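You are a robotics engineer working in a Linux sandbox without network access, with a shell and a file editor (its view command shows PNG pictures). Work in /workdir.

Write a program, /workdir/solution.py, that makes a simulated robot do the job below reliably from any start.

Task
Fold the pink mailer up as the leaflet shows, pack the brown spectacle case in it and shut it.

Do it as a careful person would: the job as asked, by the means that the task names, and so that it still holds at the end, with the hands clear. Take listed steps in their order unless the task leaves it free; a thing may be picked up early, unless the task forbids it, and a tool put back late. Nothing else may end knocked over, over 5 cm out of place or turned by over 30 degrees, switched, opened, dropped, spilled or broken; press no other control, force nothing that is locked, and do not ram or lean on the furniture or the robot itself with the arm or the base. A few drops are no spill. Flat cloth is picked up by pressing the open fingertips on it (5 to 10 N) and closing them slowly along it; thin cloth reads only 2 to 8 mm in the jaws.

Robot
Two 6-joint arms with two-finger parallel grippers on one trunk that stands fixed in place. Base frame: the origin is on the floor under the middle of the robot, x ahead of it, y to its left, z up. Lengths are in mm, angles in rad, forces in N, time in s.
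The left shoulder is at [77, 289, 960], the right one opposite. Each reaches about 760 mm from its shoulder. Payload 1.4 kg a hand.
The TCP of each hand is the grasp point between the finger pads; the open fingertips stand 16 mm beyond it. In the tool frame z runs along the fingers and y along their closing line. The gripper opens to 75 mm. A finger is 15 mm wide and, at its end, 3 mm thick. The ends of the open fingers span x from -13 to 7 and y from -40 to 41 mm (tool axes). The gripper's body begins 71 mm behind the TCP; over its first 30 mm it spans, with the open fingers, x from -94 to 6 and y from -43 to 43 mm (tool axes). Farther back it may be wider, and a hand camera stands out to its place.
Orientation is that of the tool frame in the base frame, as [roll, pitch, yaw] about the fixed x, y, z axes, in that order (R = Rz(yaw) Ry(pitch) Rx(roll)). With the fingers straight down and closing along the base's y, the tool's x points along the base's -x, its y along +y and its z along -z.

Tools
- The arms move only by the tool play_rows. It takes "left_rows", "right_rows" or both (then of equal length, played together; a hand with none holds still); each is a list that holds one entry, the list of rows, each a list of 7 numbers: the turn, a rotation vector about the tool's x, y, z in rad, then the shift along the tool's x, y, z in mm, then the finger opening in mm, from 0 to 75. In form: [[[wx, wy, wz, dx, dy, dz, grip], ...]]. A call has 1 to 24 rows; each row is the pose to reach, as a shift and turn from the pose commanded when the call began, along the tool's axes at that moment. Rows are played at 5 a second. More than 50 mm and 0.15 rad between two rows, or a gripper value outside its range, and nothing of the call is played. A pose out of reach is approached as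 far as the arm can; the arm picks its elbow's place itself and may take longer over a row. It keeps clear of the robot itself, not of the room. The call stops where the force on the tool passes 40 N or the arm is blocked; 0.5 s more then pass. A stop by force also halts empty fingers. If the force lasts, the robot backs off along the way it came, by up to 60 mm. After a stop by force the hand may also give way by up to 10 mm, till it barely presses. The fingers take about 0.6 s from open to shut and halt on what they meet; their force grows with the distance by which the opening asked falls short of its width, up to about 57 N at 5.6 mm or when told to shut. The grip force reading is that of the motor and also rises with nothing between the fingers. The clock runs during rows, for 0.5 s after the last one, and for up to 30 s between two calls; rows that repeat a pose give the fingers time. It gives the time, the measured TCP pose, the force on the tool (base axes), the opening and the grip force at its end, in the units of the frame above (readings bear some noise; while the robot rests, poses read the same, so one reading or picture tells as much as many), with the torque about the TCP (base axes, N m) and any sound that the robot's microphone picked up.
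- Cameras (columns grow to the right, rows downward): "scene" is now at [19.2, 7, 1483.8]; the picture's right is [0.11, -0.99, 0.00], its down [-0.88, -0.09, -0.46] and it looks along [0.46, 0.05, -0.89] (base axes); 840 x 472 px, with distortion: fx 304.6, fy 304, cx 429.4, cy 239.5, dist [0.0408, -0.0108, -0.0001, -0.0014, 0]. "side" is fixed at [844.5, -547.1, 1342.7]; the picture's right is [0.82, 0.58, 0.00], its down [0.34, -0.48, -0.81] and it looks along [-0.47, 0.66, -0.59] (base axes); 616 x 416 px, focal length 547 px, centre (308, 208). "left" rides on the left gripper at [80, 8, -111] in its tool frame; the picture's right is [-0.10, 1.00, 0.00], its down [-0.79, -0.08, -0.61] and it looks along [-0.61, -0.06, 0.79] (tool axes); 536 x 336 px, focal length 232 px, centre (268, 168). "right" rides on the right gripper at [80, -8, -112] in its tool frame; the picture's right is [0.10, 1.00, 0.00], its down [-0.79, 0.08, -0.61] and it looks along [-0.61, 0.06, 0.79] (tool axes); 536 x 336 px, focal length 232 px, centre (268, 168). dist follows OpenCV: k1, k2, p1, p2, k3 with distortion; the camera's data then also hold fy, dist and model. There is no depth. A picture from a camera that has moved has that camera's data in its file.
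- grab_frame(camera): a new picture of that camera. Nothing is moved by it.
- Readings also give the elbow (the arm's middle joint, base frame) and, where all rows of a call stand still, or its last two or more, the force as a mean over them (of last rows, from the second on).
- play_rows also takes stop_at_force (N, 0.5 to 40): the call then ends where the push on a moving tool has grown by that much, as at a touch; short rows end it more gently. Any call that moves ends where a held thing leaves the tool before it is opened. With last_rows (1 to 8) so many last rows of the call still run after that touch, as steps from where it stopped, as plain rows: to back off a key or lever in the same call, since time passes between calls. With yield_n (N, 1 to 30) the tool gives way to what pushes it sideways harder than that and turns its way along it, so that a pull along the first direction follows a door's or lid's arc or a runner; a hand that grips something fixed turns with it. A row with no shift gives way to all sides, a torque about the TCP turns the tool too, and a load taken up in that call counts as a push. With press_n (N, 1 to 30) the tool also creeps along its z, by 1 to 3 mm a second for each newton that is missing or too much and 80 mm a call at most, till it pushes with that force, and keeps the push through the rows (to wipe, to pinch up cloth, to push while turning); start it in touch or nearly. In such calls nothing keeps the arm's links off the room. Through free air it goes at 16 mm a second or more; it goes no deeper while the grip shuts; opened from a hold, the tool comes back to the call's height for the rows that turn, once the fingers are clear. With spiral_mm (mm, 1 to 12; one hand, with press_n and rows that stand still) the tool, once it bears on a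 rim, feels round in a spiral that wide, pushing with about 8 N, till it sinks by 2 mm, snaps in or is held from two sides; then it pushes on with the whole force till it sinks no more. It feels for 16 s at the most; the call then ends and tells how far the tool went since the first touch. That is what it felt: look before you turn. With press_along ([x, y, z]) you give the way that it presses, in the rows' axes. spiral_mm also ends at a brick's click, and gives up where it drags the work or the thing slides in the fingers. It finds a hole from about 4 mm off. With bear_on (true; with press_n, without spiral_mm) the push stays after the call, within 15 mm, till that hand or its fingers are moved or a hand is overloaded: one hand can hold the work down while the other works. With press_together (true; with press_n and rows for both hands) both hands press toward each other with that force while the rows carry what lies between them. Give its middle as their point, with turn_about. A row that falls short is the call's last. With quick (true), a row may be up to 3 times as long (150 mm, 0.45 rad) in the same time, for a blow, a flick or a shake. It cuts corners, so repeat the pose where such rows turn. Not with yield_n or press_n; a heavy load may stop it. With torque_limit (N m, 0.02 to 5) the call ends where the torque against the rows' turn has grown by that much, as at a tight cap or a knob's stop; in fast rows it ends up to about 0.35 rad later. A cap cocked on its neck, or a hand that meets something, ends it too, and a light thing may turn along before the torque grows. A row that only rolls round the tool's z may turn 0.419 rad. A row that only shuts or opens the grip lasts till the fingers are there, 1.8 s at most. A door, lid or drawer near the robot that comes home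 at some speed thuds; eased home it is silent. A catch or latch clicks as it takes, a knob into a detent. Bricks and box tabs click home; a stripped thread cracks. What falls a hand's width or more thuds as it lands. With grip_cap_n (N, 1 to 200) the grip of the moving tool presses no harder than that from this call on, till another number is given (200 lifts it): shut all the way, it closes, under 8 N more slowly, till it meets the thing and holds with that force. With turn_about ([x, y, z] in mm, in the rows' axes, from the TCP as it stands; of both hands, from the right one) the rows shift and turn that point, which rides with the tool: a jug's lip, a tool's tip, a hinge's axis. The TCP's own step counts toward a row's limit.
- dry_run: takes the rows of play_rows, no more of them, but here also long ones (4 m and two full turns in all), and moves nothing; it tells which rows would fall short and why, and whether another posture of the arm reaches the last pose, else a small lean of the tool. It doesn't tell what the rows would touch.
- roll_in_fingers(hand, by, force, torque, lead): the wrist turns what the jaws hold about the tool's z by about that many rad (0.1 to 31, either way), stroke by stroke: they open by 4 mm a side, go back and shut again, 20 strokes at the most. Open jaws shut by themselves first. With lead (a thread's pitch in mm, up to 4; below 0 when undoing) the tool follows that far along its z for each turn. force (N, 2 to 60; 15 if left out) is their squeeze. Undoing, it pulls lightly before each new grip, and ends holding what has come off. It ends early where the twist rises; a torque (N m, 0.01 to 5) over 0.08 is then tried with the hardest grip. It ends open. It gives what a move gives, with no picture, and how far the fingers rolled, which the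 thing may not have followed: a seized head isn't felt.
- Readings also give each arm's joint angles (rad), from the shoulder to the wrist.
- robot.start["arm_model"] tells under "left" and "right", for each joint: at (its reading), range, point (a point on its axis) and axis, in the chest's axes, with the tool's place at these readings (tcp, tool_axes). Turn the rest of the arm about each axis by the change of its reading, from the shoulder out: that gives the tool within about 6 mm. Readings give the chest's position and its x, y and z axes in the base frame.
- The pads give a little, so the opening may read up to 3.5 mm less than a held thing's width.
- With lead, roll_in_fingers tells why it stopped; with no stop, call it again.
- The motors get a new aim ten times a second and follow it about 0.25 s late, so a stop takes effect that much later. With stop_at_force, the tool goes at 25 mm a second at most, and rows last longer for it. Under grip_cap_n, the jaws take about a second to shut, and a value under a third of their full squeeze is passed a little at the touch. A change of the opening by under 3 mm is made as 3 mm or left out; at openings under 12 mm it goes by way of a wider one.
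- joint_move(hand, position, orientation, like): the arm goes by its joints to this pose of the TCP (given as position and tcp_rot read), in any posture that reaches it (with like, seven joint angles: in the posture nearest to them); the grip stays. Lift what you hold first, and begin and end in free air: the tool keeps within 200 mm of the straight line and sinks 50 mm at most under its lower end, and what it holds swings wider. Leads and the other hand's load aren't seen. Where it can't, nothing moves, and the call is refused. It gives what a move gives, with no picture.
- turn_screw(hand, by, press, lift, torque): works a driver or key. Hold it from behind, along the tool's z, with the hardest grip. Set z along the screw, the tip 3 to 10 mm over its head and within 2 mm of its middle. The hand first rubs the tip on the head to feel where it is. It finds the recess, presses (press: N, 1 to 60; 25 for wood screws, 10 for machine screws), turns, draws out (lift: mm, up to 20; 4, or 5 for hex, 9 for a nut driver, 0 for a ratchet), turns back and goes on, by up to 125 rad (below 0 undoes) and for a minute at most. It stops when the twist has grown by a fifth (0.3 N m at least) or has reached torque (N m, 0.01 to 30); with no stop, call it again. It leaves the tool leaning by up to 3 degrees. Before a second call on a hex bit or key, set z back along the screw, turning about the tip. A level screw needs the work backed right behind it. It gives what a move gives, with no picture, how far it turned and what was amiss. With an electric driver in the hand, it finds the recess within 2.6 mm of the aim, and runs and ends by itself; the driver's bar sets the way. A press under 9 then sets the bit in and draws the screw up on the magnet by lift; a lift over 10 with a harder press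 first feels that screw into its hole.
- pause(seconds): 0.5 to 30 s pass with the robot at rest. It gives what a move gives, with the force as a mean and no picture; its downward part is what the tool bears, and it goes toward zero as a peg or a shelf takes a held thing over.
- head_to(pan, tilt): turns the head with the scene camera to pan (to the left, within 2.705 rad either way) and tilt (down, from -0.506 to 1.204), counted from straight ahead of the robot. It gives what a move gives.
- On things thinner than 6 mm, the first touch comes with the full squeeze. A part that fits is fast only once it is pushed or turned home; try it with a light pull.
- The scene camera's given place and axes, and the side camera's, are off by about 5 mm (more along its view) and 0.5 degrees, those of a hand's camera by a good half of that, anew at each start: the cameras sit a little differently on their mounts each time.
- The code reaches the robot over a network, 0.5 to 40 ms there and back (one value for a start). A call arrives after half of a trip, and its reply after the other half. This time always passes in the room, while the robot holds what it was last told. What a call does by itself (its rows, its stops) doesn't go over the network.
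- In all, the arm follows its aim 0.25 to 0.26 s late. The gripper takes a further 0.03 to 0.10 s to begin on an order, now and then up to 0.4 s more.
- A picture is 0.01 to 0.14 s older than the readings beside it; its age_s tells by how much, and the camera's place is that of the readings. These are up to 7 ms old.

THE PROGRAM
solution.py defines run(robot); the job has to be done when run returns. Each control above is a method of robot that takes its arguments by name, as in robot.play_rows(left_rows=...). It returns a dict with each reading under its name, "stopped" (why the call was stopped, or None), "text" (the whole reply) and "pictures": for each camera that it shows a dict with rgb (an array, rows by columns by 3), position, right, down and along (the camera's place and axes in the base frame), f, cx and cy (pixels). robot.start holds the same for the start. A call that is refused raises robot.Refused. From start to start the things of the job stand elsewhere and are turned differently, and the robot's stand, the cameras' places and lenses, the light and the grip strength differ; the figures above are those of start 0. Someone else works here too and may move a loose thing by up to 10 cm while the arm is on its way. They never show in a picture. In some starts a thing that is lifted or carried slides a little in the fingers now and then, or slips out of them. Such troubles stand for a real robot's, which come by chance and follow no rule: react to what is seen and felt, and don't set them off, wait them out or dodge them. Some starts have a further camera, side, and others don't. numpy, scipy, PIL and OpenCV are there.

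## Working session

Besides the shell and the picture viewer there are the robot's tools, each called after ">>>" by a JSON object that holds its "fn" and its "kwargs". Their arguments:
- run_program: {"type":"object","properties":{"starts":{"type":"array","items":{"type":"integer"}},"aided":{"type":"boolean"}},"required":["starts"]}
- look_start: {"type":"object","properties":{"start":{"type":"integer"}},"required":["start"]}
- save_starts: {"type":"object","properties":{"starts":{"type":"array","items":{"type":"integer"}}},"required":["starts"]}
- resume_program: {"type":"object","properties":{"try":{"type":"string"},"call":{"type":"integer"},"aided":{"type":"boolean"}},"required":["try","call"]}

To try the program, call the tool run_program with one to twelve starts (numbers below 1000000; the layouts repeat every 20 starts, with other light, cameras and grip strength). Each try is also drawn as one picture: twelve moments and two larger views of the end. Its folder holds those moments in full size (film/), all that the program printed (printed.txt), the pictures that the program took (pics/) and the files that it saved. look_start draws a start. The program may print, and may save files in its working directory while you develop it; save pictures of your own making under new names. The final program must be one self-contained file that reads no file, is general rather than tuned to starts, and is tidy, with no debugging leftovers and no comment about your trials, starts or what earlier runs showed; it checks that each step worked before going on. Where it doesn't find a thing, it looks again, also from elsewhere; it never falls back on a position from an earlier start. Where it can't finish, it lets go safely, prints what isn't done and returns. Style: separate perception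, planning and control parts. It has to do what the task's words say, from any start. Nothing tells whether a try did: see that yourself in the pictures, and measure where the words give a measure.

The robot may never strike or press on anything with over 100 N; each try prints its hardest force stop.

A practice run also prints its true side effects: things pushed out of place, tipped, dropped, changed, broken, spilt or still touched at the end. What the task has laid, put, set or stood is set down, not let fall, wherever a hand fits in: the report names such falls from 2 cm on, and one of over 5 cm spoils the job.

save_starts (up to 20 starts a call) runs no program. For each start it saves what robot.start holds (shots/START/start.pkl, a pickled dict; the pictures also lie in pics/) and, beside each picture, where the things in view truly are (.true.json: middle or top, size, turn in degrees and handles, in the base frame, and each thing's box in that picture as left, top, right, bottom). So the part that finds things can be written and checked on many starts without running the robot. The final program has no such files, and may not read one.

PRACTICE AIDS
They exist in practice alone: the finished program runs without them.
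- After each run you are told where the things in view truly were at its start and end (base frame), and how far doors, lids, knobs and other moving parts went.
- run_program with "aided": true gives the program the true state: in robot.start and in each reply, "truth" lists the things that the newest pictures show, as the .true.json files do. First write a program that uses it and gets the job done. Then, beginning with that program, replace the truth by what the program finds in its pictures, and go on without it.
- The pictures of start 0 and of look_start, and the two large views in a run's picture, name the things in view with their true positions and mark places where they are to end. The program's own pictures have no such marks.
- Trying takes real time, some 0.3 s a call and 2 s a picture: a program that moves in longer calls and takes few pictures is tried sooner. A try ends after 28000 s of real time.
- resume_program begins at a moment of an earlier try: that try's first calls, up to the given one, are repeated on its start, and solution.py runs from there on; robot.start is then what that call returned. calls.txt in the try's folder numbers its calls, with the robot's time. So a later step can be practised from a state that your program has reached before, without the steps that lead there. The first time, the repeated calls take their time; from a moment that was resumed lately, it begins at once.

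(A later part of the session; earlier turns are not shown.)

>>> {"fn": "run_program", "kwargs": {"starts": [1,6,8,15], "aided": true}}

```text
start 1: the program ran to its end; ended at 930 s after 607 calls; force stops 0; side effects: none; picture: runs/084_start1/film.png
truly, at the start (base frame, mm): pink mailer middle [473.0, 84.0, 741.0], turned -68.0 degrees; brown spectacle case middle [722.0, -31.0, 756.0], turned -129.0 degrees; pink mailer inside top [477.0, 85.0, 743.0], turned -68.0 degrees; pink mailer left front ear middle [354.0, 165.0, 741.0], turned to -0.0 degrees (shut 90.0, open 0.0); pink mailer left outer wall middle [428.0, 199.0, 741.0], turned to -0.0 degrees (shut 90.0, open 0.0); pink mailer left wall top middle [417.0, 226.0, 741.0], turned to 0.0 degrees (shut 90.0, open 0.0); pink mailer left inner wall middle [407.0, 252.0, 741.0], turned to 0.0 degrees (shut 90.0, open 0.0); pink mailer front wall middle [397.0, 54.0, 741.0], turned to 0.0 degrees (shut 90.0, open 0.0); pink mailer left back ear middle [505.0, 225.0, 741.0], turned to 0.0 degrees (shut 90.0, open 0.0); pink mailer right front ear middle [442.0, -57.0, 741.0], turned to -0.0 degrees (shut 90.0, open 0.0); pink mailer back wall middle [550.0, 114.0, 741.0], turned to -0.0 degrees (shut 90.0, open 0.0); pink mailer left lid wing middle [587.0, 242.0, 741.0], turned to 0.0 degrees (shut 90.0, open 0.0); pink mailer right outer wall middle [519.0, -31.0, 741.0], turned to -0.0 degrees (shut 90.0, open 0.0); pink mailer right wall top middle [529.0, -58.0, 741.0], turned to 0.0 degrees (shut 90.0, open 0.0); pink mailer right inner wall middle [540.0, -85.0, 741.0], turned to 0.0 degrees (shut 90.0, open 0.0); pink mailer lid middle [624.0, 144.0, 741.0], turned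 to -0.0 degrees (shut 90.0, open 0.0)
truly, at the end (base frame, mm): pink mailer middle [333.0, 37.0, 741.0], turned -86.0 degrees; brown spectacle case middle [616.0, -179.0, 756.0], turned -168.0 degrees; pink mailer inside top [337.0, 37.0, 743.0], turned -86.0 degrees; pink mailer right wall top middle [342.0, -77.0, 791.0], turned to 69.9 degrees (shut 90.0, open 0.0); pink mailer right front ear middle [278.0, -62.0, 775.0], turned to 91.2 degrees (shut 90.0, open 0.0); pink mailer left front ear middle [263.0, 132.0, 775.0], turned to 77.2 degrees (shut 90.0, open 0.0); pink mailer right inner wall middle [341.0, -66.0, 770.0], turned to 111.0 degrees (shut 90.0, open 0.0); pink mailer right outer wall middle [342.0, -71.0, 765.0], turned to 68.6 degrees (shut 90.0, open 0.0); pink mailer left inner wall middle [320.0, 216.0, 751.0], turned to 19.7 degrees (shut 90.0, open 0.0); pink mailer left back ear middle [383.0, 137.0, 776.0], turned to 86.0 degrees (shut 90.0, open 0.0); pink mailer left wall top middle [322.0, 189.0, 742.0], turned to 0.4 degrees (shut 90.0, open 0.0); pink mailer right back ear middle [397.0, -51.0, 776.0], turned to 97.5 degrees (shut 90.0, open 0.0); pink mailer left outer wall middle [324.0, 160.0, 742.0], turned to 0.6 degrees (shut 90.0, open 0.0); pink mailer left lid wing middle [460.0, 152.0, 815.0], turned to 1.0 degrees (shut 90.0, open 0.0); pink mailer right lid wing middle [476.0, -58.0, 815.0], turned to 0.9 degrees (shut 90.0, open 0.0); pink mailer front wall middle [256.0, 31.0, 756.0], turned to 34.0 degrees (shut 90.0, open 0.0)
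truly, parts that move: pink mailer left front ear turns from 90 (shut) to 0 (open) degrees: -0 at the start, -75.4 to 172 on the way, 77.2 at the end; pink mailer left outer wall turns from 90 (shut) to 0 (open) degrees: -0 at the start, -4.9 to 11.3 on the way, 0.6 at the end; pink mailer left wall top turns from 90 (shut) to 0 (open) degrees: 0 at the start, -0.1 to 10.6 on the way, 0.4 at the end; pink mailer left inner wall turns from 90 (shut) to 0 (open) degrees: 0 at the start, 0 to 49.4 on the way, 19.7 at the end; pink mailer front wall turns from 90 (shut) to 0 (open) degrees: 0 at the start, 0 to 160.1 on the way, 34 at the end; pink mailer left back ear turns from 90 (shut) to 0 (open) degrees: 0 at the start, -14.2 to 159.1 on the way, 86 at the end; pink mailer right front ear turns from 90 (shut) to 0 (open) degrees: -0 at the start, -75.4 to 159.1 on the way, 91.2 at the end; pink mailer back wall turns from 90 (shut) to 0 (open) degrees: -0 at the start, -0.1 to 141.5 on the way, 43.6 at the end

start 6: the program ran to its end; ended at 1074 s after 728 calls; force stops 0; side effects: none; picture: runs/084_start6/film.png
truly, at the start (base frame, mm): pink mailer middle [375.0, 155.0, 741.0], turned -53.0 degrees; brown spectacle case middle [625.0, 82.0, 756.0], turned -34.0 degrees; pink mailer inside top [379.0, 157.0, 743.0], turned -53.0 degrees; pink mailer left wall top middle [283.0, 277.0, 741.0], turned to 0.0 degrees (shut 90.0, open 0.0); pink mailer left outer wall middle [301.0, 254.0, 741.0], turned to -0.0 degrees (shut 90.0, open 0.0); pink mailer left inner wall middle [266.0, 300.0, 741.0], turned to 0.0 degrees (shut 90.0, open 0.0); pink mailer left front ear middle [239.0, 202.0, 741.0], turned to -0.0 degrees (shut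 90.0, open 0.0); pink mailer left back ear middle [368.0, 299.0, 741.0], turned to 0.0 degrees (shut 90.0, open 0.0); pink mailer front wall middle [310.0, 106.0, 741.0], turned to 0.0 degrees (shut 90.0, open 0.0); pink mailer back wall middle [441.0, 204.0, 741.0], turned to -0.0 degrees (shut 90.0, open 0.0); pink mailer left lid wing middle [443.0, 338.0, 741.0], turned to 0.0 degrees (shut 90.0, open 0.0); pink mailer lid middle [505.0, 253.0, 741.0], turned to -0.0 degrees (shut 90.0, open 0.0); pink mailer right outer wall middle [450.0, 56.0, 741.0], turned to -0.0 degrees (shut 90.0, open 0.0); pink mailer right front ear middle [383.0, 11.0, 741.0], turned to -0.0 degrees (shut 90.0, open 0.0); pink mailer right back ear middle [512.0, 108.0, 741.0], turned to 0.0 degrees (shut 90.0, open 0.0); pink mailer tuck flap middle [567.0, 299.0, 741.0], turned to -0.0 degrees (shut 90.0, open 0.0)
truly, at the end (base frame, mm): pink mailer middle [427.0, 96.0, 741.0], turned -79.0 degrees; brown spectacle case middle [608.0, -181.0, 756.0], turned 13.0 degrees; pink mailer inside top [431.0, 97.0, 743.0], turned -79.0 degrees; pink mailer left lid wing middle [493.0, 217.0, 844.0], turned to -4.3 degrees (shut 90.0, open 0.0); pink mailer left front ear middle [371.0, 187.0, 769.0], turned to 77.8 degrees (shut 90.0, open 0.0); pink mailer tuck flap middle [535.0, 118.0, 916.0], turned to 0.0 degrees (shut 90.0, open 0.0); pink mailer left back ear middle [447.0, 204.0, 771.0], turned to 73.0 degrees (shut 90.0, open 0.0); pink mailer left inner wall middle [392.0, 272.0, 751.0], turned to 20.5 degrees (shut 90.0, open 0.0); pink mailer left wall top middle [397.0, 246.0, 742.0], turned to 0.6 degrees (shut 90.0, open 0.0); pink mailer right lid wing middle [533.0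, 10.0, 844.0], turned to 1.1 degrees (shut 90.0, open 0.0); pink mailer left outer wall middle [403.0, 218.0, 742.0], turned to 0.6 degrees (shut 90.0, open 0.0); pink mailer lid middle [512.0, 113.0, 843.0], turned to -0.8 degrees (shut 90.0, open 0.0); pink mailer front wall middle [368.0, 84.0, 766.0], turned to 80.6 degrees (shut 90.0, open 0.0); pink mailer right front ear middle [410.0, -5.0, 769.0], turned to 88.3 degrees (shut 90.0, open 0.0); pink mailer right wall top middle [456.0, -48.0, 748.0], turned to 118.8 degrees (shut 90.0, open 0.0); pink mailer right back ear middle [487.0, 4.0, 771.0], turned to 73.4 degrees (shut 90.0, open 0.0)
truly, parts that move: pink mailer left wall top turns from 90 (shut) to 0 (open) degrees: 0 at the start, -0.1 to 10.2 on the way, 0.6 at the end; pink mailer left outer wall turns from 90 (shut) to 0 (open) degrees: -0 at the start, -3.2 to 12 on the way, 0.6 at the end; pink mailer left inner wall turns from 90 (shut) to 0 (open) degrees: 0 at the start, -0.1 to 49.6 on the way, 20.5 at the end; pink mailer left front ear turns from 90 (shut) to 0 (open) degrees: -0 at the start, -74.2 to 172 on the way, 77.8 at the end; pink mailer left back ear turns from 90 (shut) to 0 (open) degrees: 0 at the start, -14.3 to 156.9 on the way, 73 at the end; pink mailer front wall turns from 90 (shut) to 0 (open) degrees: 0 at the start, 0 to 159.7 on the way, 80.6 at the end; pink mailer back wall turns from 90 (shut) to 0 (open) degrees: -0 at the start, -0.3 to 141.6 on the way, 73.6 at the end; pink mailer left lid wing turns from 90 (shut) to 0 (open) degrees: 0 at the start, -16.4 to 13.7 on the way, -4.3 at the end

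start 8: the program crashed; ended at 96 s after 51 calls; force stops 0; side effects: none; picture: runs/084_start8/film.png
truly, at the start (base frame, mm): pink mailer middle [395.0, 85.0, 741.0], turned -23.0 degrees; brown spectacle case middle [653.0, 0.0, 756.0], turned 94.0 degrees; pink mailer inside top [396.0, 89.0, 743.0], turned -23.0 degrees; pink mailer left back ear middle [315.0, 206.0, 741.0], turned to 0.0 degrees (shut 90.0, open 0.0); pink mailer left lid wing middle [360.0, 277.0, 741.0], turned to 0.0 degrees (shut 90.0, open 0.0); pink mailer back wall middle [426.0, 161.0, 741.0], turned to -0.0 degrees (shut 90.0, open 0.0); pink mailer left outer wall middle [280.0, 133.0, 741.0], turned to -0.0 degrees (shut 90.0, open 0.0); pink mailer left wall top middle [253.0, 144.0, 741.0], turned to 0.0 degrees (shut 90.0, open 0.0); pink mailer lid middle [457.0, 235.0, 741.0], turned to -0.0 degrees (shut 90.0, open 0.0); pink mailer left inner wall middle [227.0, 155.0, 741.0], turned to 0.0 degrees (shut 90.0, open 0.0); pink mailer front wall middle [363.0, 10.0, 741.0], turned to 0.0 degrees (shut 90.0, open 0.0); pink mailer left front ear middle [253.0, 57.0, 741.0], turned to -0.0 degrees (shut 90.0, open 0.0); pink mailer tuck flap middle [487.0, 306.0, 741.0], turned to -0.0 degrees (shut 90.0, open 0.0); pink mailer right front ear middle [474.0, -35.0, 741.0], turned to -0.0 degrees (shut 90.0, open 0.0); pink mailer right back ear middle [536.0, 113.0, 741.0], turned to 0.0 degrees (shut 90.0, open 0.0); pink mailer right lid wing middle [555.0, 196.0, 741.0], turned to 0.0 degrees (shut 90.0, open 0.0)
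truly, at the end (base frame, mm): pink mailer middle [393.0, 85.0, 742.0], turned -23.0 degrees; brown spectacle case middle [556.0, -29.0, 759.0], turned 146.0 degrees; pink mailer inside top [395.0, 89.0, 743.0], turned -23.0 degrees; pink mailer right outer wall middle [507.0, 36.0, 741.0], turned to -0.0 degrees (shut 90.0, open 0.0); pink mailer front wall middle [361.0, 10.0, 742.0], turned to 0.0 degrees (shut 90.0, open 0.0); pink mailer right wall top middle [534.0, 25.0, 742.0], turned to 0.0 degrees (shut 90.0, open 0.0); pink mailer right front ear middle [472.0, -36.0, 742.0], turned to 0.0 degrees (shut 90.0, open 0.0); pink mailer back wall middle [425.0, 160.0, 742.0], turned to -0.0 degrees (shut 90.0, open 0.0); pink mailer right back ear middle [535.0, 112.0, 742.0], turned to 0.0 degrees (shut 90.0, open 0.0); pink mailer right inner wall middle [560.0, 14.0, 742.0], turned to -0.0 degrees (shut 90.0, open 0.0); pink mailer lid middle [457.0, 234.0, 742.0], turned to 0.0 degrees (shut 90.0, open 0.0); pink mailer right lid wing middle [554.0, 195.0, 742.0], turned to 0.0 degrees (shut 90.0, open 0.0); pink mailer left outer wall middle [279.0, 133.0, 742.0], turned to 0.0 degrees (shut 90.0, open 0.0); pink mailer left front ear middle [252.0, 57.0, 742.0], turned to 0.0 degrees (shut 90.0, open 0.0); pink mailer left back ear middle [315.0, 206.0, 742.0], turned to 0.0 degrees (shut 90.0, open 0.0); pink mailer left wall top middle [253.0, 145.0, 742.0], turned to 0.0 degrees (shut 90.0, open 0.0)
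truly, parts that move: pink mailer left back ear turns from 90 (shut) to 0 (open) degrees: 0 at the start, 0 to 0 on the way, 0 at the end; pink mailer left lid wing turns from 90 (shut) to 0 (open) degrees: 0 at the start, 0 to 0 on the way, 0 at the end; pink mailer back wall turns from 90 (shut) to 0 (open) degrees: -0 at the start, -0 to -0 on the way, -0 at the end; pink mailer left outer wall turns from 90 (shut) to 0 (open) degrees: -0 at the start, -0 to -0 on the way, 0 at the end; pink mailer left wall top turns from 90 (shut) to 0 (open) degrees: 0 at the start, 0 to 0 on the way, 0 at the end; pink mailer lid turns from 90 (shut) to 0 (open) degrees: -0 at the start, -0 to -0 on the way, 0 at the end; pink mailer left inner wall turns from 90 (shut) to 0 (open) degrees: 0 at the start, 0 to 0 on the way, 0 at the end; pink mailer front wall turns from 90 (shut) to 0 (open) degrees: 0 at the start, 0 to 0 on the way, 0 at the end
, line 1499, in attempt
    step(self, *details)
    ~~~~^^^^^^^^^^^^^^^^
  File "solution.py", line 1558, in fetch_case
    return move_case(bench, side, case, grasp, goal)
  File "solution.py", line 1541, in move_case
    bench.hands.follow(goal, {side: [held.raised(18), held.pushing(-Z * 2)]}, step=16)
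    ~~~~~~~~~~~~~~~~~~^^^^^^^^^^^^^^^^^^^^^^^^^^^^^^^^^^^^^^^^^^^^^^^^^^^^^^^^^^^^^^^^
  File "solution.py", line 713, in follow
    self.play(paths, **options)
    ~~~~~~~~~^^^^^^^^^^^^^^^^^^
  File "solution.py", line 809, in play
    raise Trouble(stop or "a hand fell short of its place")
<run_path>.Trouble: a hand fell short of its place

During handling of the above exception, another exception occurred:

Traceback (most recent call last):
  File "solution.py", line 2045, in run
    try: do_job(b)
         ~~~~~~^^^
  File "solution.py", line 1916, in do_job
    park_case(bench, apply(work_frame(bench.table), PARKING))
    ~~~~~~~~~^^^^^^^^^^^^^^^^^^^^^^^^^^^^^^^^^^^^^^^^^^^^^^^^
  File "solution.py", line 1573, in park_case
    bench.attempt(fetch_case, case, place)
    ~~~~~~~~~~~~~^^^^^^^^^^^^^^^^^^^^^^^^^
  File "solution.py", line 1503, in attempt
    self.let_go()
    ~~~~~~~~~~~^^
  File "solution.py", line 1492, in let_go
    self.hands.follow(ROOM, {side: [way.backed(55), way.backed(70).raised(70)]})
    ~~~~~~~~~~~~~~~~~^^^^^^^^^^^^^^^^^^^^^^^^^^^^^^^^^^^^^^^^^^^^^^^^^^^^^^^^^^^
  File "solution.py", line 708, in follow
    self.set_anew(side)
    ~~~~~~~~~~~~~^^^^^^
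  File "solution.py", line 767, in set_anew
    self.reading = self.robot.joint_move(
                   ~~~~~~~~~~~~~~~~~~~~~^
  File "solution.py", line 1989, in f
    return a(*x, **y)
Refused: it found no way there; nothing moved

start 15: the program crashed; ended at 96 s after 54 calls; force stops 0; side effects: none; picture: runs/084_start15/film.png
truly, at the start (base frame, mm): pink mailer middle [379.0, 56.0, 741.0], turned -73.0 degrees; brown spectacle case middle [670.0, -82.0, 756.0], turned 114.0 degrees; pink mailer inside top [382.0, 57.0, 743.0], turned -73.0 degrees; pink mailer left back ear middle [420.0, 194.0, 741.0], turned to 0.0 degrees (shut 90.0, open 0.0); pink mailer left outer wall middle [342.0, 175.0, 741.0], turned to -0.0 degrees (shut 90.0, open 0.0); pink mailer left wall top middle [333.0, 202.0, 741.0], turned to 0.0 degrees (shut 90.0, open 0.0); pink mailer left inner wall middle [325.0, 229.0, 741.0], turned to 0.0 degrees (shut 90.0, open 0.0); pink mailer left lid wing middle [504.0, 205.0, 741.0], turned to 0.0 degrees (shut 90.0, open 0.0); pink mailer left front ear middle [266.0, 147.0, 741.0], turned to -0.0 degrees (shut 90.0, open 0.0); pink mailer back wall middle [457.0, 80.0, 741.0], turned to -0.0 degrees (shut 90.0, open 0.0); pink mailer right front ear middle [337.0, -82.0, 741.0], turned to -0.0 degrees (shut 90.0, open 0.0); pink mailer lid middle [534.0, 104.0, 741.0], turned to -0.0 degrees (shut 90.0, open 0.0); pink mailer front wall middle [301.0, 32.0, 741.0], turned to 0.0 degrees (shut 90.0, open 0.0); pink mailer right wall top middle [424.0, -90.0, 741.0], turned to 0.0 degrees (shut 90.0, open 0.0); pink mailer right inner wall middle [432.0, -117.0, 741.0], turned to 0.0 degrees (shut 90.0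, open 0.0); pink mailer right outer wall middle [415.0, -62.0, 741.0], turned to -0.0 degrees (shut 90.0, open 0.0)
truly, at the end (base frame, mm): pink mailer middle [379.0, 56.0, 742.0], turned -73.0 degrees; brown spectacle case middle [533.0, -65.0, 758.0], turned 142.0 degrees; pink mailer inside top [382.0, 57.0, 743.0], turned -73.0 degrees; pink mailer right inner wall middle [432.0, -117.0, 742.0], turned to -0.0 degrees (shut 90.0, open 0.0); pink mailer right wall top middle [424.0, -90.0, 742.0], turned to 0.1 degrees (shut 90.0, open 0.0); pink mailer right outer wall middle [415.0, -62.0, 742.0], turned to -0.0 degrees (shut 90.0, open 0.0); pink mailer right front ear middle [337.0, -82.0, 742.0], turned to -0.0 degrees (shut 90.0, open 0.0); pink mailer right back ear middle [491.0, -34.0, 741.0], turned to -0.0 degrees (shut 90.0, open 0.0); pink mailer front wall middle [301.0, 32.0, 742.0], turned to -0.0 degrees (shut 90.0, open 0.0); pink mailer right lid wing middle [566.0, 4.0, 742.0], turned to -0.0 degrees (shut 90.0, open 0.0); pink mailer left inner wall middle [325.0, 229.0, 742.0], turned to -0.0 degrees (shut 90.0, open 0.0); pink mailer back wall middle [457.0, 80.0, 742.0], turned to -0.0 degrees (shut 90.0, open 0.0); pink mailer left wall top middle [333.0, 202.0, 742.0], turned to -0.0 degrees (shut 90.0, open 0.0); pink mailer left outer wall middle [342.0, 175.0, 742.0], turned to 0.0 degrees (shut 90.0, open 0.0); pink mailer lid middle [534.0, 104.0, 742.0], turned to 0.0 degrees (shut 90.0, open 0.0); pink mailer left front ear middle [266.0, 147.0, 742.0], turned to 0.0 degrees (shut 90.0, open 0.0)
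truly, parts that move: pink mailer left back ear turns from 90 (shut) to 0 (open) degrees: 0 at the start, 0 to 0 on the way, 0 at the end; pink mailer left outer wall turns from 90 (shut) to 0 (open) degrees: -0 at the start, -0 to -0 on the way, 0 at the end; pink mailer left wall top turns from 90 (shut) to 0 (open) degrees: 0 at the start, 0 to 0 on the way, -0 at the end; pink mailer left inner wall turns from 90 (shut) to 0 (open) degrees: 0 at the start, 0 to 0 on the way, -0 at the end; pink mailer left lid wing turns from 90 (shut) to 0 (open) degrees: 0 at the start, 0 to 0 on the way, 0 at the end; pink mailer left front ear turns from 90 (shut) to 0 (open) degrees: -0 at the start, -0 to -0 on the way, 0 at the end; pink mailer back wall turns from 90 (shut) to 0 (open) degrees: -0 at the start, -0 to -0 on the way, -0 at the end; pink mailer right front ear turns from 90 (shut) to 0 (open) degrees: -0 at the start, -0 to -0 on the way, -0 at the end
^^^^^^^^^^^^^^^^^^^
  File "solution.py", line 1450, in approach
    raise Trouble(f"the {side} hand can't reach its place")
<run_path>.Trouble: the right hand can't reach its place

During handling of the above exception, another exception occurred:

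Traceback (most recent call last):
  File "solution.py", line 1492, in let_go
    self.hands.follow(ROOM, {side: [way.backed(55), way.backed(70).raised(70)]})
    ~~~~~~~~~~~~~~~~~^^^^^^^^^^^^^^^^^^^^^^^^^^^^^^^^^^^^^^^^^^^^^^^^^^^^^^^^^^^
  File "solution.py", line 709, in follow
    paths = {side: self.trace(side, frame, ways, step) for side, ways in paths.items()}
                   ~~~~~~~~~~^^^^^^^^^^^^^^^^^^^^^^^^^
  File "solution.py", line 699, in trace
    raise Trouble(f"the {side} hand can't reach its place")
<run_path>.Trouble: the right hand can't reach its place

During handling of the above exception, another exception occurred:

Traceback (most recent call last):
  File "solution.py", line 2045, in run
    try: do_job(b)
         ~~~~~~^^^
  File "solution.py", line 1916, in do_job
    park_case(bench, apply(work_frame(bench.table), PARKING))
    ~~~~~~~~~^^^^^^^^^^^^^^^^^^^^^^^^^^^^^^^^^^^^^^^^^^^^^^^^
  File "solution.py", line 1573, in park_case
    bench.attempt(fetch_case, case, place)
    ~~~~~~~~~~~~~^^^^^^^^^^^^^^^^^^^^^^^^^
  File "solution.py", line 1503, in attempt
    self.let_go()
    ~~~~~~~~~~~^^
  File "solution.py", line 1494, in let_go
    self.hands.set_anew(side, 60)
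    ~~~~~~~~~~~~~~~~~~~^^^^^^^^^^
  File "solution.py", line 767, in set_anew
    self.reading = self.robot.joint_move(
                   ~~~~~~~~~~~~~~~~~~~~~^
  File "solution.py", line 1989, in f
    return a(*x, **y)
Refused: it found no way there; nothing moved
```

```bash
/workdir/brief 084
```

```text
=== /workdir/runs/084_start1
    calibrated [8, 8] 0.68
    case [731. -30.] 51 goal [ 630. -174.] [722.0, -31.0, 756.0] -129.0 0
    case [ 623. -177.] 13 goal [ 630. -174.] [616.0, -179.0, 756.0] -168.0 0
1@58 480,84,-68 [1 3 -2]  
2@78 slide_blank 1 437,81,-68 [1 3 0]  
3@96 lift_side_flap left 1 437,80,-68 [0 2 0] LI=20 
4@114 lift_side_flap right 1 436,81,-68 [0 -1 0] RI=20 
5@139 lift_front_wall 1 443,83,-66 [3 1 6] front=24 
6@164 scoop_back_wall 1 444,83,-66 [-1 1 1] front=18 back=45 
7@193 raise_back_wall 1 395,25,-61 [5 33 -68] back=70 
8@223 raise_front_wall 1 395,25,-61 [0 0 0] front=88 LFE=-36 RFE=-36 
9@235 shift_tray 1 423,83,-70 [0 1 -3]  
10@273 fold_ears left 1 423,83,-70 [0 0 0] front=76 back=67 LFE=90 LBE=82 
11@311 fold_ears right 1 423,83,-70 [0 0 0] back=63 RFE=83 RBE=80 
    !! t534 ['stopped in row 1 (right hand): the held thing left the tool; ']
12@348 crease_side_wall right 1 420,84,-70 [0 -2 -2] RI=5 RO=26 RT=52 
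13@404 close_side_wall right 1 414,7,-75 [-5 70 -32] front=86 back=75 LFE=73 LBE=64 RO=50 RI=55 
14@416 shift_tray 2 423,81,-71 [-1 3 -3]  
15@440 fold_ears left 2 428,145,-72 [-1 -59 26] front=79 back=68 LW=-5 RO=12 RT=83 RI=98 RFE=88 
16@452 shift_tray 3 426,86,-70 [0 -1 1] front=88 back=65 RI=94 RFE=91 
17@476 fold_ears left 3 418,87,-73 [-3 -3 -6] front=85 back=62 LBE=87 
    !! t806 ['heard: click, click']
18@532 close_side_wall right 2 394,93,-79 [-5 -13 -22] front=42 back=30 LFE=77 LBE=81 RO=74 RT=64 RI=116 RFE=104 RBE=96 
19@557 scoop_back_wall 2 392,91,-78 [0 1 -2] front=34 back=49 LW=0 RO=70 RT=70 RI=112 RFE=91 RBE=100 
20@584 raise_back_wall 2 339,37,-85 [-7 42 -63] back=43 LBE=86 
    !! t903 ["right hand out of reach, : row 17 (row 17: the arm would meet the robot's body; short by 10.0 mm and 0.052 rad)"]
    raise_back_wall: a hand fell short of its place
21@595 raise_back_wall 3 338,37,-85 [0 0 -1]  
    !! t920 ["right hand out of reach, : row 16 (row 16: the arm would meet the robot's body; short by 7.0 mm and 0.052 rad)"]
    raise_back_wall: a hand fell short of its place
22@606 raise_back_wall 4 339,37,-85 [0 0 0]  
    TROUBLE raise_back_wall doesn't succeed
=== /workdir/runs/084_start15
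    calibrated [8, 6] 0.72
    case [676. -77.] 115 goal [ 630. -279.] [670.0, -82.0, 756.0] 114.0 0
    case [540. -61.] -38 goal [ 630. -279.] [533.0, -65.0, 758.0] 142.0 2
    fetch_case: the right hand can't reach its place
Refused: it found no way there; nothing moved
=== /workdir/runs/084_start6
    calibrated [8, 6] 0.84
    case [633.  85.] -32 goal [ 630. -169.] [625.0, 82.0, 756.0] -34.0 0
    !! t90 ['left hand out of reach, : row 4 (row 4: the arm would meet the other arm; short by 8.0 mm and 0.0 rad)']
    fetch_case: a hand fell short of its place
    case [596.  38.] -33 goal [ 630. -169.] [586.0, 34.0, 758.0] -34.0 1
    case [ 617. -176.] 14 goal [ 630. -169.] [608.0, -181.0, 756.0] 13.0 0
1@73 384,158,-52 [-1 -2 1]  
2@93 slide_blank 1 425,99,-68 [1 1 0]  
3@111 lift_side_flap left 1 426,98,-67 [0 1 1] LI=20 
4@129 lift_side_flap right 1 426,100,-68 [0 -3 0] RI=16 
5@154 lift_front_wall 1 442,109,-64 [4 -2 18] front=24 
6@174 slide_blank 2 431,99,-69 [0 -1 -5]  
7@199 scoop_back_wall 1 433,99,-70 [-1 1 2] front=18 back=46 
8@226 raise_back_wall 1 384,45,-65 [5 34 -64] back=71 
9@256 raise_front_wall 1 384,45,-65 [0 0 0] front=88 LFE=-36 RFE=-36 
10@268 shift_tray 1 421,85,-71 [-1 3 -5]  
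11@306 fold_ears left 1 421,86,-70 [0 -1 0] front=75 back=67 LFE=90 LBE=81 
12@344 fold_ears right 1 421,85,-70 [0 0 0] back=64 RFE=84 RBE=80 
13@378 crease_side_wall right 1 421,84,-70 [0 1 0] RI=7 RO=26 RT=49 
14@434 close_side_wall right 1 417,54,-78 [-7 27 -14] front=84 back=77 LFE=73 LBE=64 RO=52 RI=18 
15@446 shift_tray 2 422,87,-71 [-1 1 -4] front=87 
16@470 fold_ears left 2 426,171,-73 [-2 -77 32] back=70 RO=29 
17@482 shift_tray 3 424,90,-70 [0 0 -1]  
18@506 fold_ears left 3 427,138,-68 [2 -45 19] back=65 RO=8 RT=150 RI=28 RFE=113 
19@518 shift_tray 4 422,89,-70 [0 0 -3] front=87 
20@542 fold_ears left 4 421,89,-70 [-1 0 -2] front=83 LBE=86 
    !! t894 ['stopped in row 1 (right hand): the held thing left the tool; ']
21@601 close_side_wall right 2 407,61,-88 [-18 21 -22] back=71 LFE=70 LBE=80 RT=132 RI=49 RFE=102 RBE=70 
22@613 shift_tray 5 421,89,-71 [-1 -1 -4] front=88 
23@669 close_side_wall right 3 428,95,-75 [-4 -4 9] front=81 back=72 LFE=73 LBE=76 RO=4 RT=120 RI=62 RFE=90 
24@725 close_side_wall right 4 435,101,-78 [-3 -4 8] LFE=78 LBE=73 
    TROUBLE close_side_wall right doesn't succeed
=== /workdir/runs/084_start8
    calibrated [8, 8] 0.91
    case [648.   4.] -86 goal [ 630. -254.] [653.0, 0.0, 756.0] 94.0 0
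    !! t91 ['left hand out of reach, : row 13 (row 13: the arm would meet the other arm; short by 18.0 mm and 0.035 rad)']
    fetch_case: a hand fell short of its place
Refused: it found no way there; nothing moved
```

```bash
cd /workdir/runs; sed -n '/raise_back_wall 1/,/^LOOK13/p' 084_start1/out.txt | cut -c1-200 | sed 's/\. / /g; s/  */ /g'; grep -h "LOOK" 046_start0/out.txt 05[67]_start0/out.txt 06[0-7]_start0/out.txt | cut -c1-200 | sed 's/\. / /g; s/  */ /g' | tail -12; ls 084_start1/film | head -20
```

```text
>> raise_back_wall 1
end l t306 tip [-71 29 32.] err [-3 13 -5.] rot 3 f [1 4 7.] w0/42N box [-4 5 5.] LI=21 LBE=-14 front=18 LW=-2 back=142 RI=20
LOOK7 call 193 t322 at 395,25,-61 moved [ 5 33 -68.] vs [ 1 -1 -0.] 0.84 front=18 back=70 LI=21 LW=-2 RI=20
>> raise_front_wall 1
end r t354 tip [ 63 -16 19.] err [ 2 -2 0.] rot 0 f [ 2 -8 15.] w19/0N box [-1 1 0.] LI=21 LFE=-75 front=160 LW=-2 RFE=-75 back=70 RI=20
LOOK8 call 223 t366 at 395,25,-61 moved [ 0 -0 -0.] vs [ 1 -1 -1.] 0.76 front=88 back=71 LI=21 LFE=-36 LW=-2 RI=20 RFE=-36
>> shift_tray 1
LOOK9 call 235 t386 at 423,83,-70 moved [-0 1 -3.] vs [ 1 -1 -1.] 0.79 front=88 back=70 LI=21 LFE=-36 LW=-2 RI=20 RFE=-36
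>> fold_ears left 1
end l t412 tip [-59 46 25.] err [-0 0 -1.] rot 0 f [-3 -1 1.] w0/44N box [-1 1 1.] LI=21 LFE=-36 LBE=157 front=87 LW=-2 RFE=-36 back=66 RI=20
end l t435 tip [-59 -46 22.] err [ 2 -11 -0.] rot 3 f [ 1 3 -1.] w0/45N box [-1 1 1.] LI=21 LFE=164 LBE=82 front=76 LW=-2 RFE=-36 back=66 RI=20
LOOK10 call 273 t445 at 423,83,-70 moved [ 0 -0 -0.] vs [ 1 -1 -1.] 0.88 front=76 back=67 LI=21 LFE=90 LBE=82 LW=-2 RI=20 RFE=-36
>> fold_ears right 1
end r t475 tip [58 50 28.] err [-1 2 2.] rot 1 f [ 1 -2 1.] w0/43N box [-1 1 1.] LI=21 LFE=90 LBE=82 front=76 LW=-2 RFE=-36 back=64 RBE=154 RI=20
end r t498 tip [ 62 -40 24.] err [ 1 0 -2.] rot 0 f [0 1 1.] w0/42N box [-1 1 1.] LI=21 LFE=90 LBE=82 front=76 LW=-2 RFE=157 back=64 RBE=80 RI=20
LOOK11 call 311 t508 at 423,83,-70 moved [ 0 0 -0.] vs [ 1 -1 -1.] 0.87 front=75 back=63 LI=21 LFE=90 LBE=82 LW=-2 RI=20 RFE=83 RBE=80
>> crease_side_wall right 1
 !! t534 ['stopped in row 1 (right hand): the held thing left the tool; the commanded pose is now the measured one']
clamp r t537 tip [135 -1 29.] err [-4 -1 2.] rot 1 f [ 2 -0 4.] w3/47N box [-1 -3 0.] LI=21 LFE=90 LBE=82 front=76 LW=-2 RFE=83 back=64 RO=39 RBE=80 RT=24
crease r t538 tip [137 -0 30.] err [-8 -0 7.] rot 2 f [-0 -3 3.] w3/47N box [-1 -3 0.] LI=21 LFE=90 LBE=82 front=76 LW=-2 RFE=83 back=64 RO=41 RBE=80 RT=34
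crease r t539 tip [145 -1 20.] err [-3 -1 4.] rot 1 f [ 1 -3 6.] w3/49N box [-1 -3 0.] LI=21 LFE=90 LBE=82 front=76 LW=-2 RFE=83 back=64 RO=24 RBE=80 RT=68 RI=-4
crease r t540 tip [148 -1 8.] err [-1 -1 1.] rot 1 f [1 0 5.] w2/45N box [-1 -3 0.] LI=21 LFE=90 LBE=82 front=76 LW=-2 RFE=83 back=64 RO=8 RBE=80 RT=92
crease r t541 tip [148 -2 3.] err [-1 -2 -1.] rot 1 f [ 1 -2 6.] w2/45N box [-1 -3 0.] LI=21 LFE=90 LBE=82 front=76 LW=-2 RFE=83 back=64 RBE=80 RT=104 RI=3
crease r t542 tip [147 -1 13.] err [-0 -1 -1.] rot 0 f [0 1 1.] w2/44N box [-1 -3 0.] LI=21 LFE=90 LBE=82 front=76 LW=-2 RFE=83 back=64 RO=11 RBE=80 RT=90 RI=3
crease r t544 tip [140 -1 28.] err [-1 -1 -2.] rot 0 f [ 0 -1 -2.] w2/44N box [-1 -3 0.] LI=21 LFE=90 LBE=82 front=76 LW=-2 RFE=83 back=64 RO=29 RBE=80 RT=71 RI=3
crease r t545 tip [132 -1 39.] err [ 1 -1 -2.] rot 0 f [ 2 0 -1.] w2/43N box [-1 -3 0.] LI=21 LFE=90 LBE=82 front=76 LW=-2 RFE=83 back=64 RO=44 RBE=80 RT=56 RI=2
crease r t546 tip [122 -1 46.] err [ 0 -1 -0.] rot 0 f [ 1 0 -3.] w2/44N box [-1 -3 0.] LI=21 LFE=90 LBE=82 front=76 LW=-2 RFE=83 back=64 RO=58 RBE=80 RT=43 RI=2
crease r t547 tip [135 -1 37.] err [ 3 -1 -3.] rot 0 f [ 1 2 -1.] w2/44N box [-1 -3 0.] LI=21 LFE=90 LBE=82 front=76 LW=-2 RFE=83 back=64 RO=42 RBE=80 RT=51 RI=2
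crease r t548 tip [143 -1 26.] err [ 2 -1 -3.] rot 1 f [-1 1 -0.] w2/44N box [-1 -3 0.] LI=21 LFE=90 LBE=82 front=76 LW=-2 RFE=83 back=64 RO=29 RBE=80 RT=52 RI=2
open r t550 tip [142 -3 26.] err [ 1 -3 -3.] rot 1 f [-0 1 -0.] w30/0N box [-1 -3 0.] LI=21 LFE=90 LBE=82 front=76 LW=-2 RFE=83 back=64 RO=26 RBE=80 RT=52 RI=5
LOOK12 call 348 t560 at 420,84,-70 moved [ 0 -2 -2.] vs [ 1 0 -2.] 0.83 front=75 back=64 LI=21 LFE=90 LBE=82 LW=-2 RO=26 RT=52 RI=5 RFE=83 RBE=80
>> close_side_wall right 1
pin l t570 tip [-106 -2 31.] err [-13 -2 -11.] rot 4 f [-3 2 19.] w22/0N box [ -7 7 -18.] LI=21 LFE=74 LBE=56 front=92 LW=-2 RFE=88 back=76 RO=24 RBE=80 RT=52 RI=5
squeeze r t603 tip [111 -2 12.] err [-22 -2 -10.] rot 5 f [-4 1 -3.] w0/0N box [ -6 6 -18.] LI=21 LFE=73 LBE=64 front=86 LW=-2 RFE=89 back=78 RO=88 RBE=89 RT=50 RI=97
squeeze r t605 tip [112 -2 12.] err [-21 -2 -10.] rot 4 f [-4 1 -2.] w0/0N box [ -6 6 -18.] LI=21 LFE=73 LBE=64 front=86 LW=-2 RFE=89 back=78 RO=88 RBE=89 RT=52 RI=97
crimp36 r t619 tip [132 -27 4.] err [ 28 -27 -14.] rot 13 f [1 0 6.] w0/0N box [ -6 78 -38.] LI=21 LFE=73 LBE=64 front=86 LW=-2 RFE=83 back=77 RO=50 RBE=80 RT=53 RI=55
LOOK13 call 404 t634 at 414,7,-75 moved [ -5 70 -32.] vs [ 0 -0 -1.] 0.86 front=86 back=75 LI=20 LFE=73 LBE=64 LW=-2 RO=50 RT=53 RI=55 RFE=83 RBE=80
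LOOK10 call 303 t489 at 414,-15,-76 moved [-0 -0 -0.] vs [-0 -0 -0.] 0.73 LI=17 LFE=-76 RI=20 RFE=-37 LBE=-3 front=90 RBE=-3 back=76
LOOK11 call 341 t549 at 413,-15,-76 moved [ 0 -0 -1.] vs [-0 -0 -2.] 0.88 LI=17 LFE=85 RI=20 RFE=-37 LBE=81 front=78 RBE=-3 back=68
LOOK12 call 379 t610 at 413,-15,-76 moved [-0 0 -0.] vs [-0 0 -2.] 0.92 LI=17 LFE=85 RI=20 RFE=83 LBE=81 front=78 RBE=80 back=64
LOOK13 call 416 t661 at 413,-16,-76 moved [-0 1 -0.] vs [-0 1 -2.] 0.88 LI=17 LFE=85 RI=12 RFE=83 LBE=81 RT=42 RO=30 front=78 RBE=80 back=64
LOOK14 call 460 t718 at 401,-8,-71 moved [ 5 -11 -9.] vs [-0 1 -1.] 0.73 LI=17 LFE=80 RI=18 RFE=85 LBE=69 RT=46 RO=37 front=90 RBE=80 back=77
LOOK14 call 465 t721 at 360,26,-61 moved [ 14 -53 -41.] vs [ 0 2 -2.] 0.90 LI=17 LFE=34 RI=47 RFE=83 LBE=74 RT=53 RO=49 front=84 RBE=89 back=77
LOOK14 call 476 t726 at 394,12,-56 moved [ 19 -32 -11.] vs [1 4 1.] 0.07 LI=17 LFE=84 LO=7 RI=12 RFE=78 LBE=73 RT=41 RO=30 front=80 RBE=80 back=72 lid=-114
LOOK14 call 474 t731 at 376,-12,-73 moved [ 2 -13 -34.] vs [ 0 2 -2.] 0.78 LI=19 LFE=75 RI=71 RFE=85 LBE=67 RT=45 RO=52 front=87 RBE=81 back=78
LOOK14 call 427 t678 at 412,-16,-75 moved [ 0 -0 -1.] vs [ 0 0 -3.] 0.80 LI=17 LFE=80 RI=12 RFE=83 LBE=74 RT=42 RO=27 front=88 RBE=80 back=77
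LOOK15 call 478 t742 at 415,-13,-74 moved [ 1 -2 4.] vs [ 0 0 -0.] 0.77 LI=17 LFE=80 RI=98 RFE=90 LBE=74 RT=81 RO=90 front=87 RBE=90 back=87
LOOK16 call 512 t791 at 417,-20,-74 moved [-0 8 -0.] vs [ 1 1 -1.] 0.69 LI=16 LT=42 LFE=85 LO=21 RI=98 RFE=90 LBE=81 RT=81 RO=90 front=88 RBE=90 back=87
LOOK17 call 556 t848 at 423,-21,-75 moved [-0 3 6.] vs [ 1 -0 0.] 0.64 LI=91 LT=88 LFE=90 LO=89 RI=98 RFE=90 LBE=90 RT=81 RO=90 front=89 RBE=90 back=89
00_0s.png
01_48s.png
02_96s.png
03_139s.png
04_203s.png
05_305s.png
06_407s.png
07_494s.png
08_590s.png
09_687s.png
10_854s.png
11_930s.png
```

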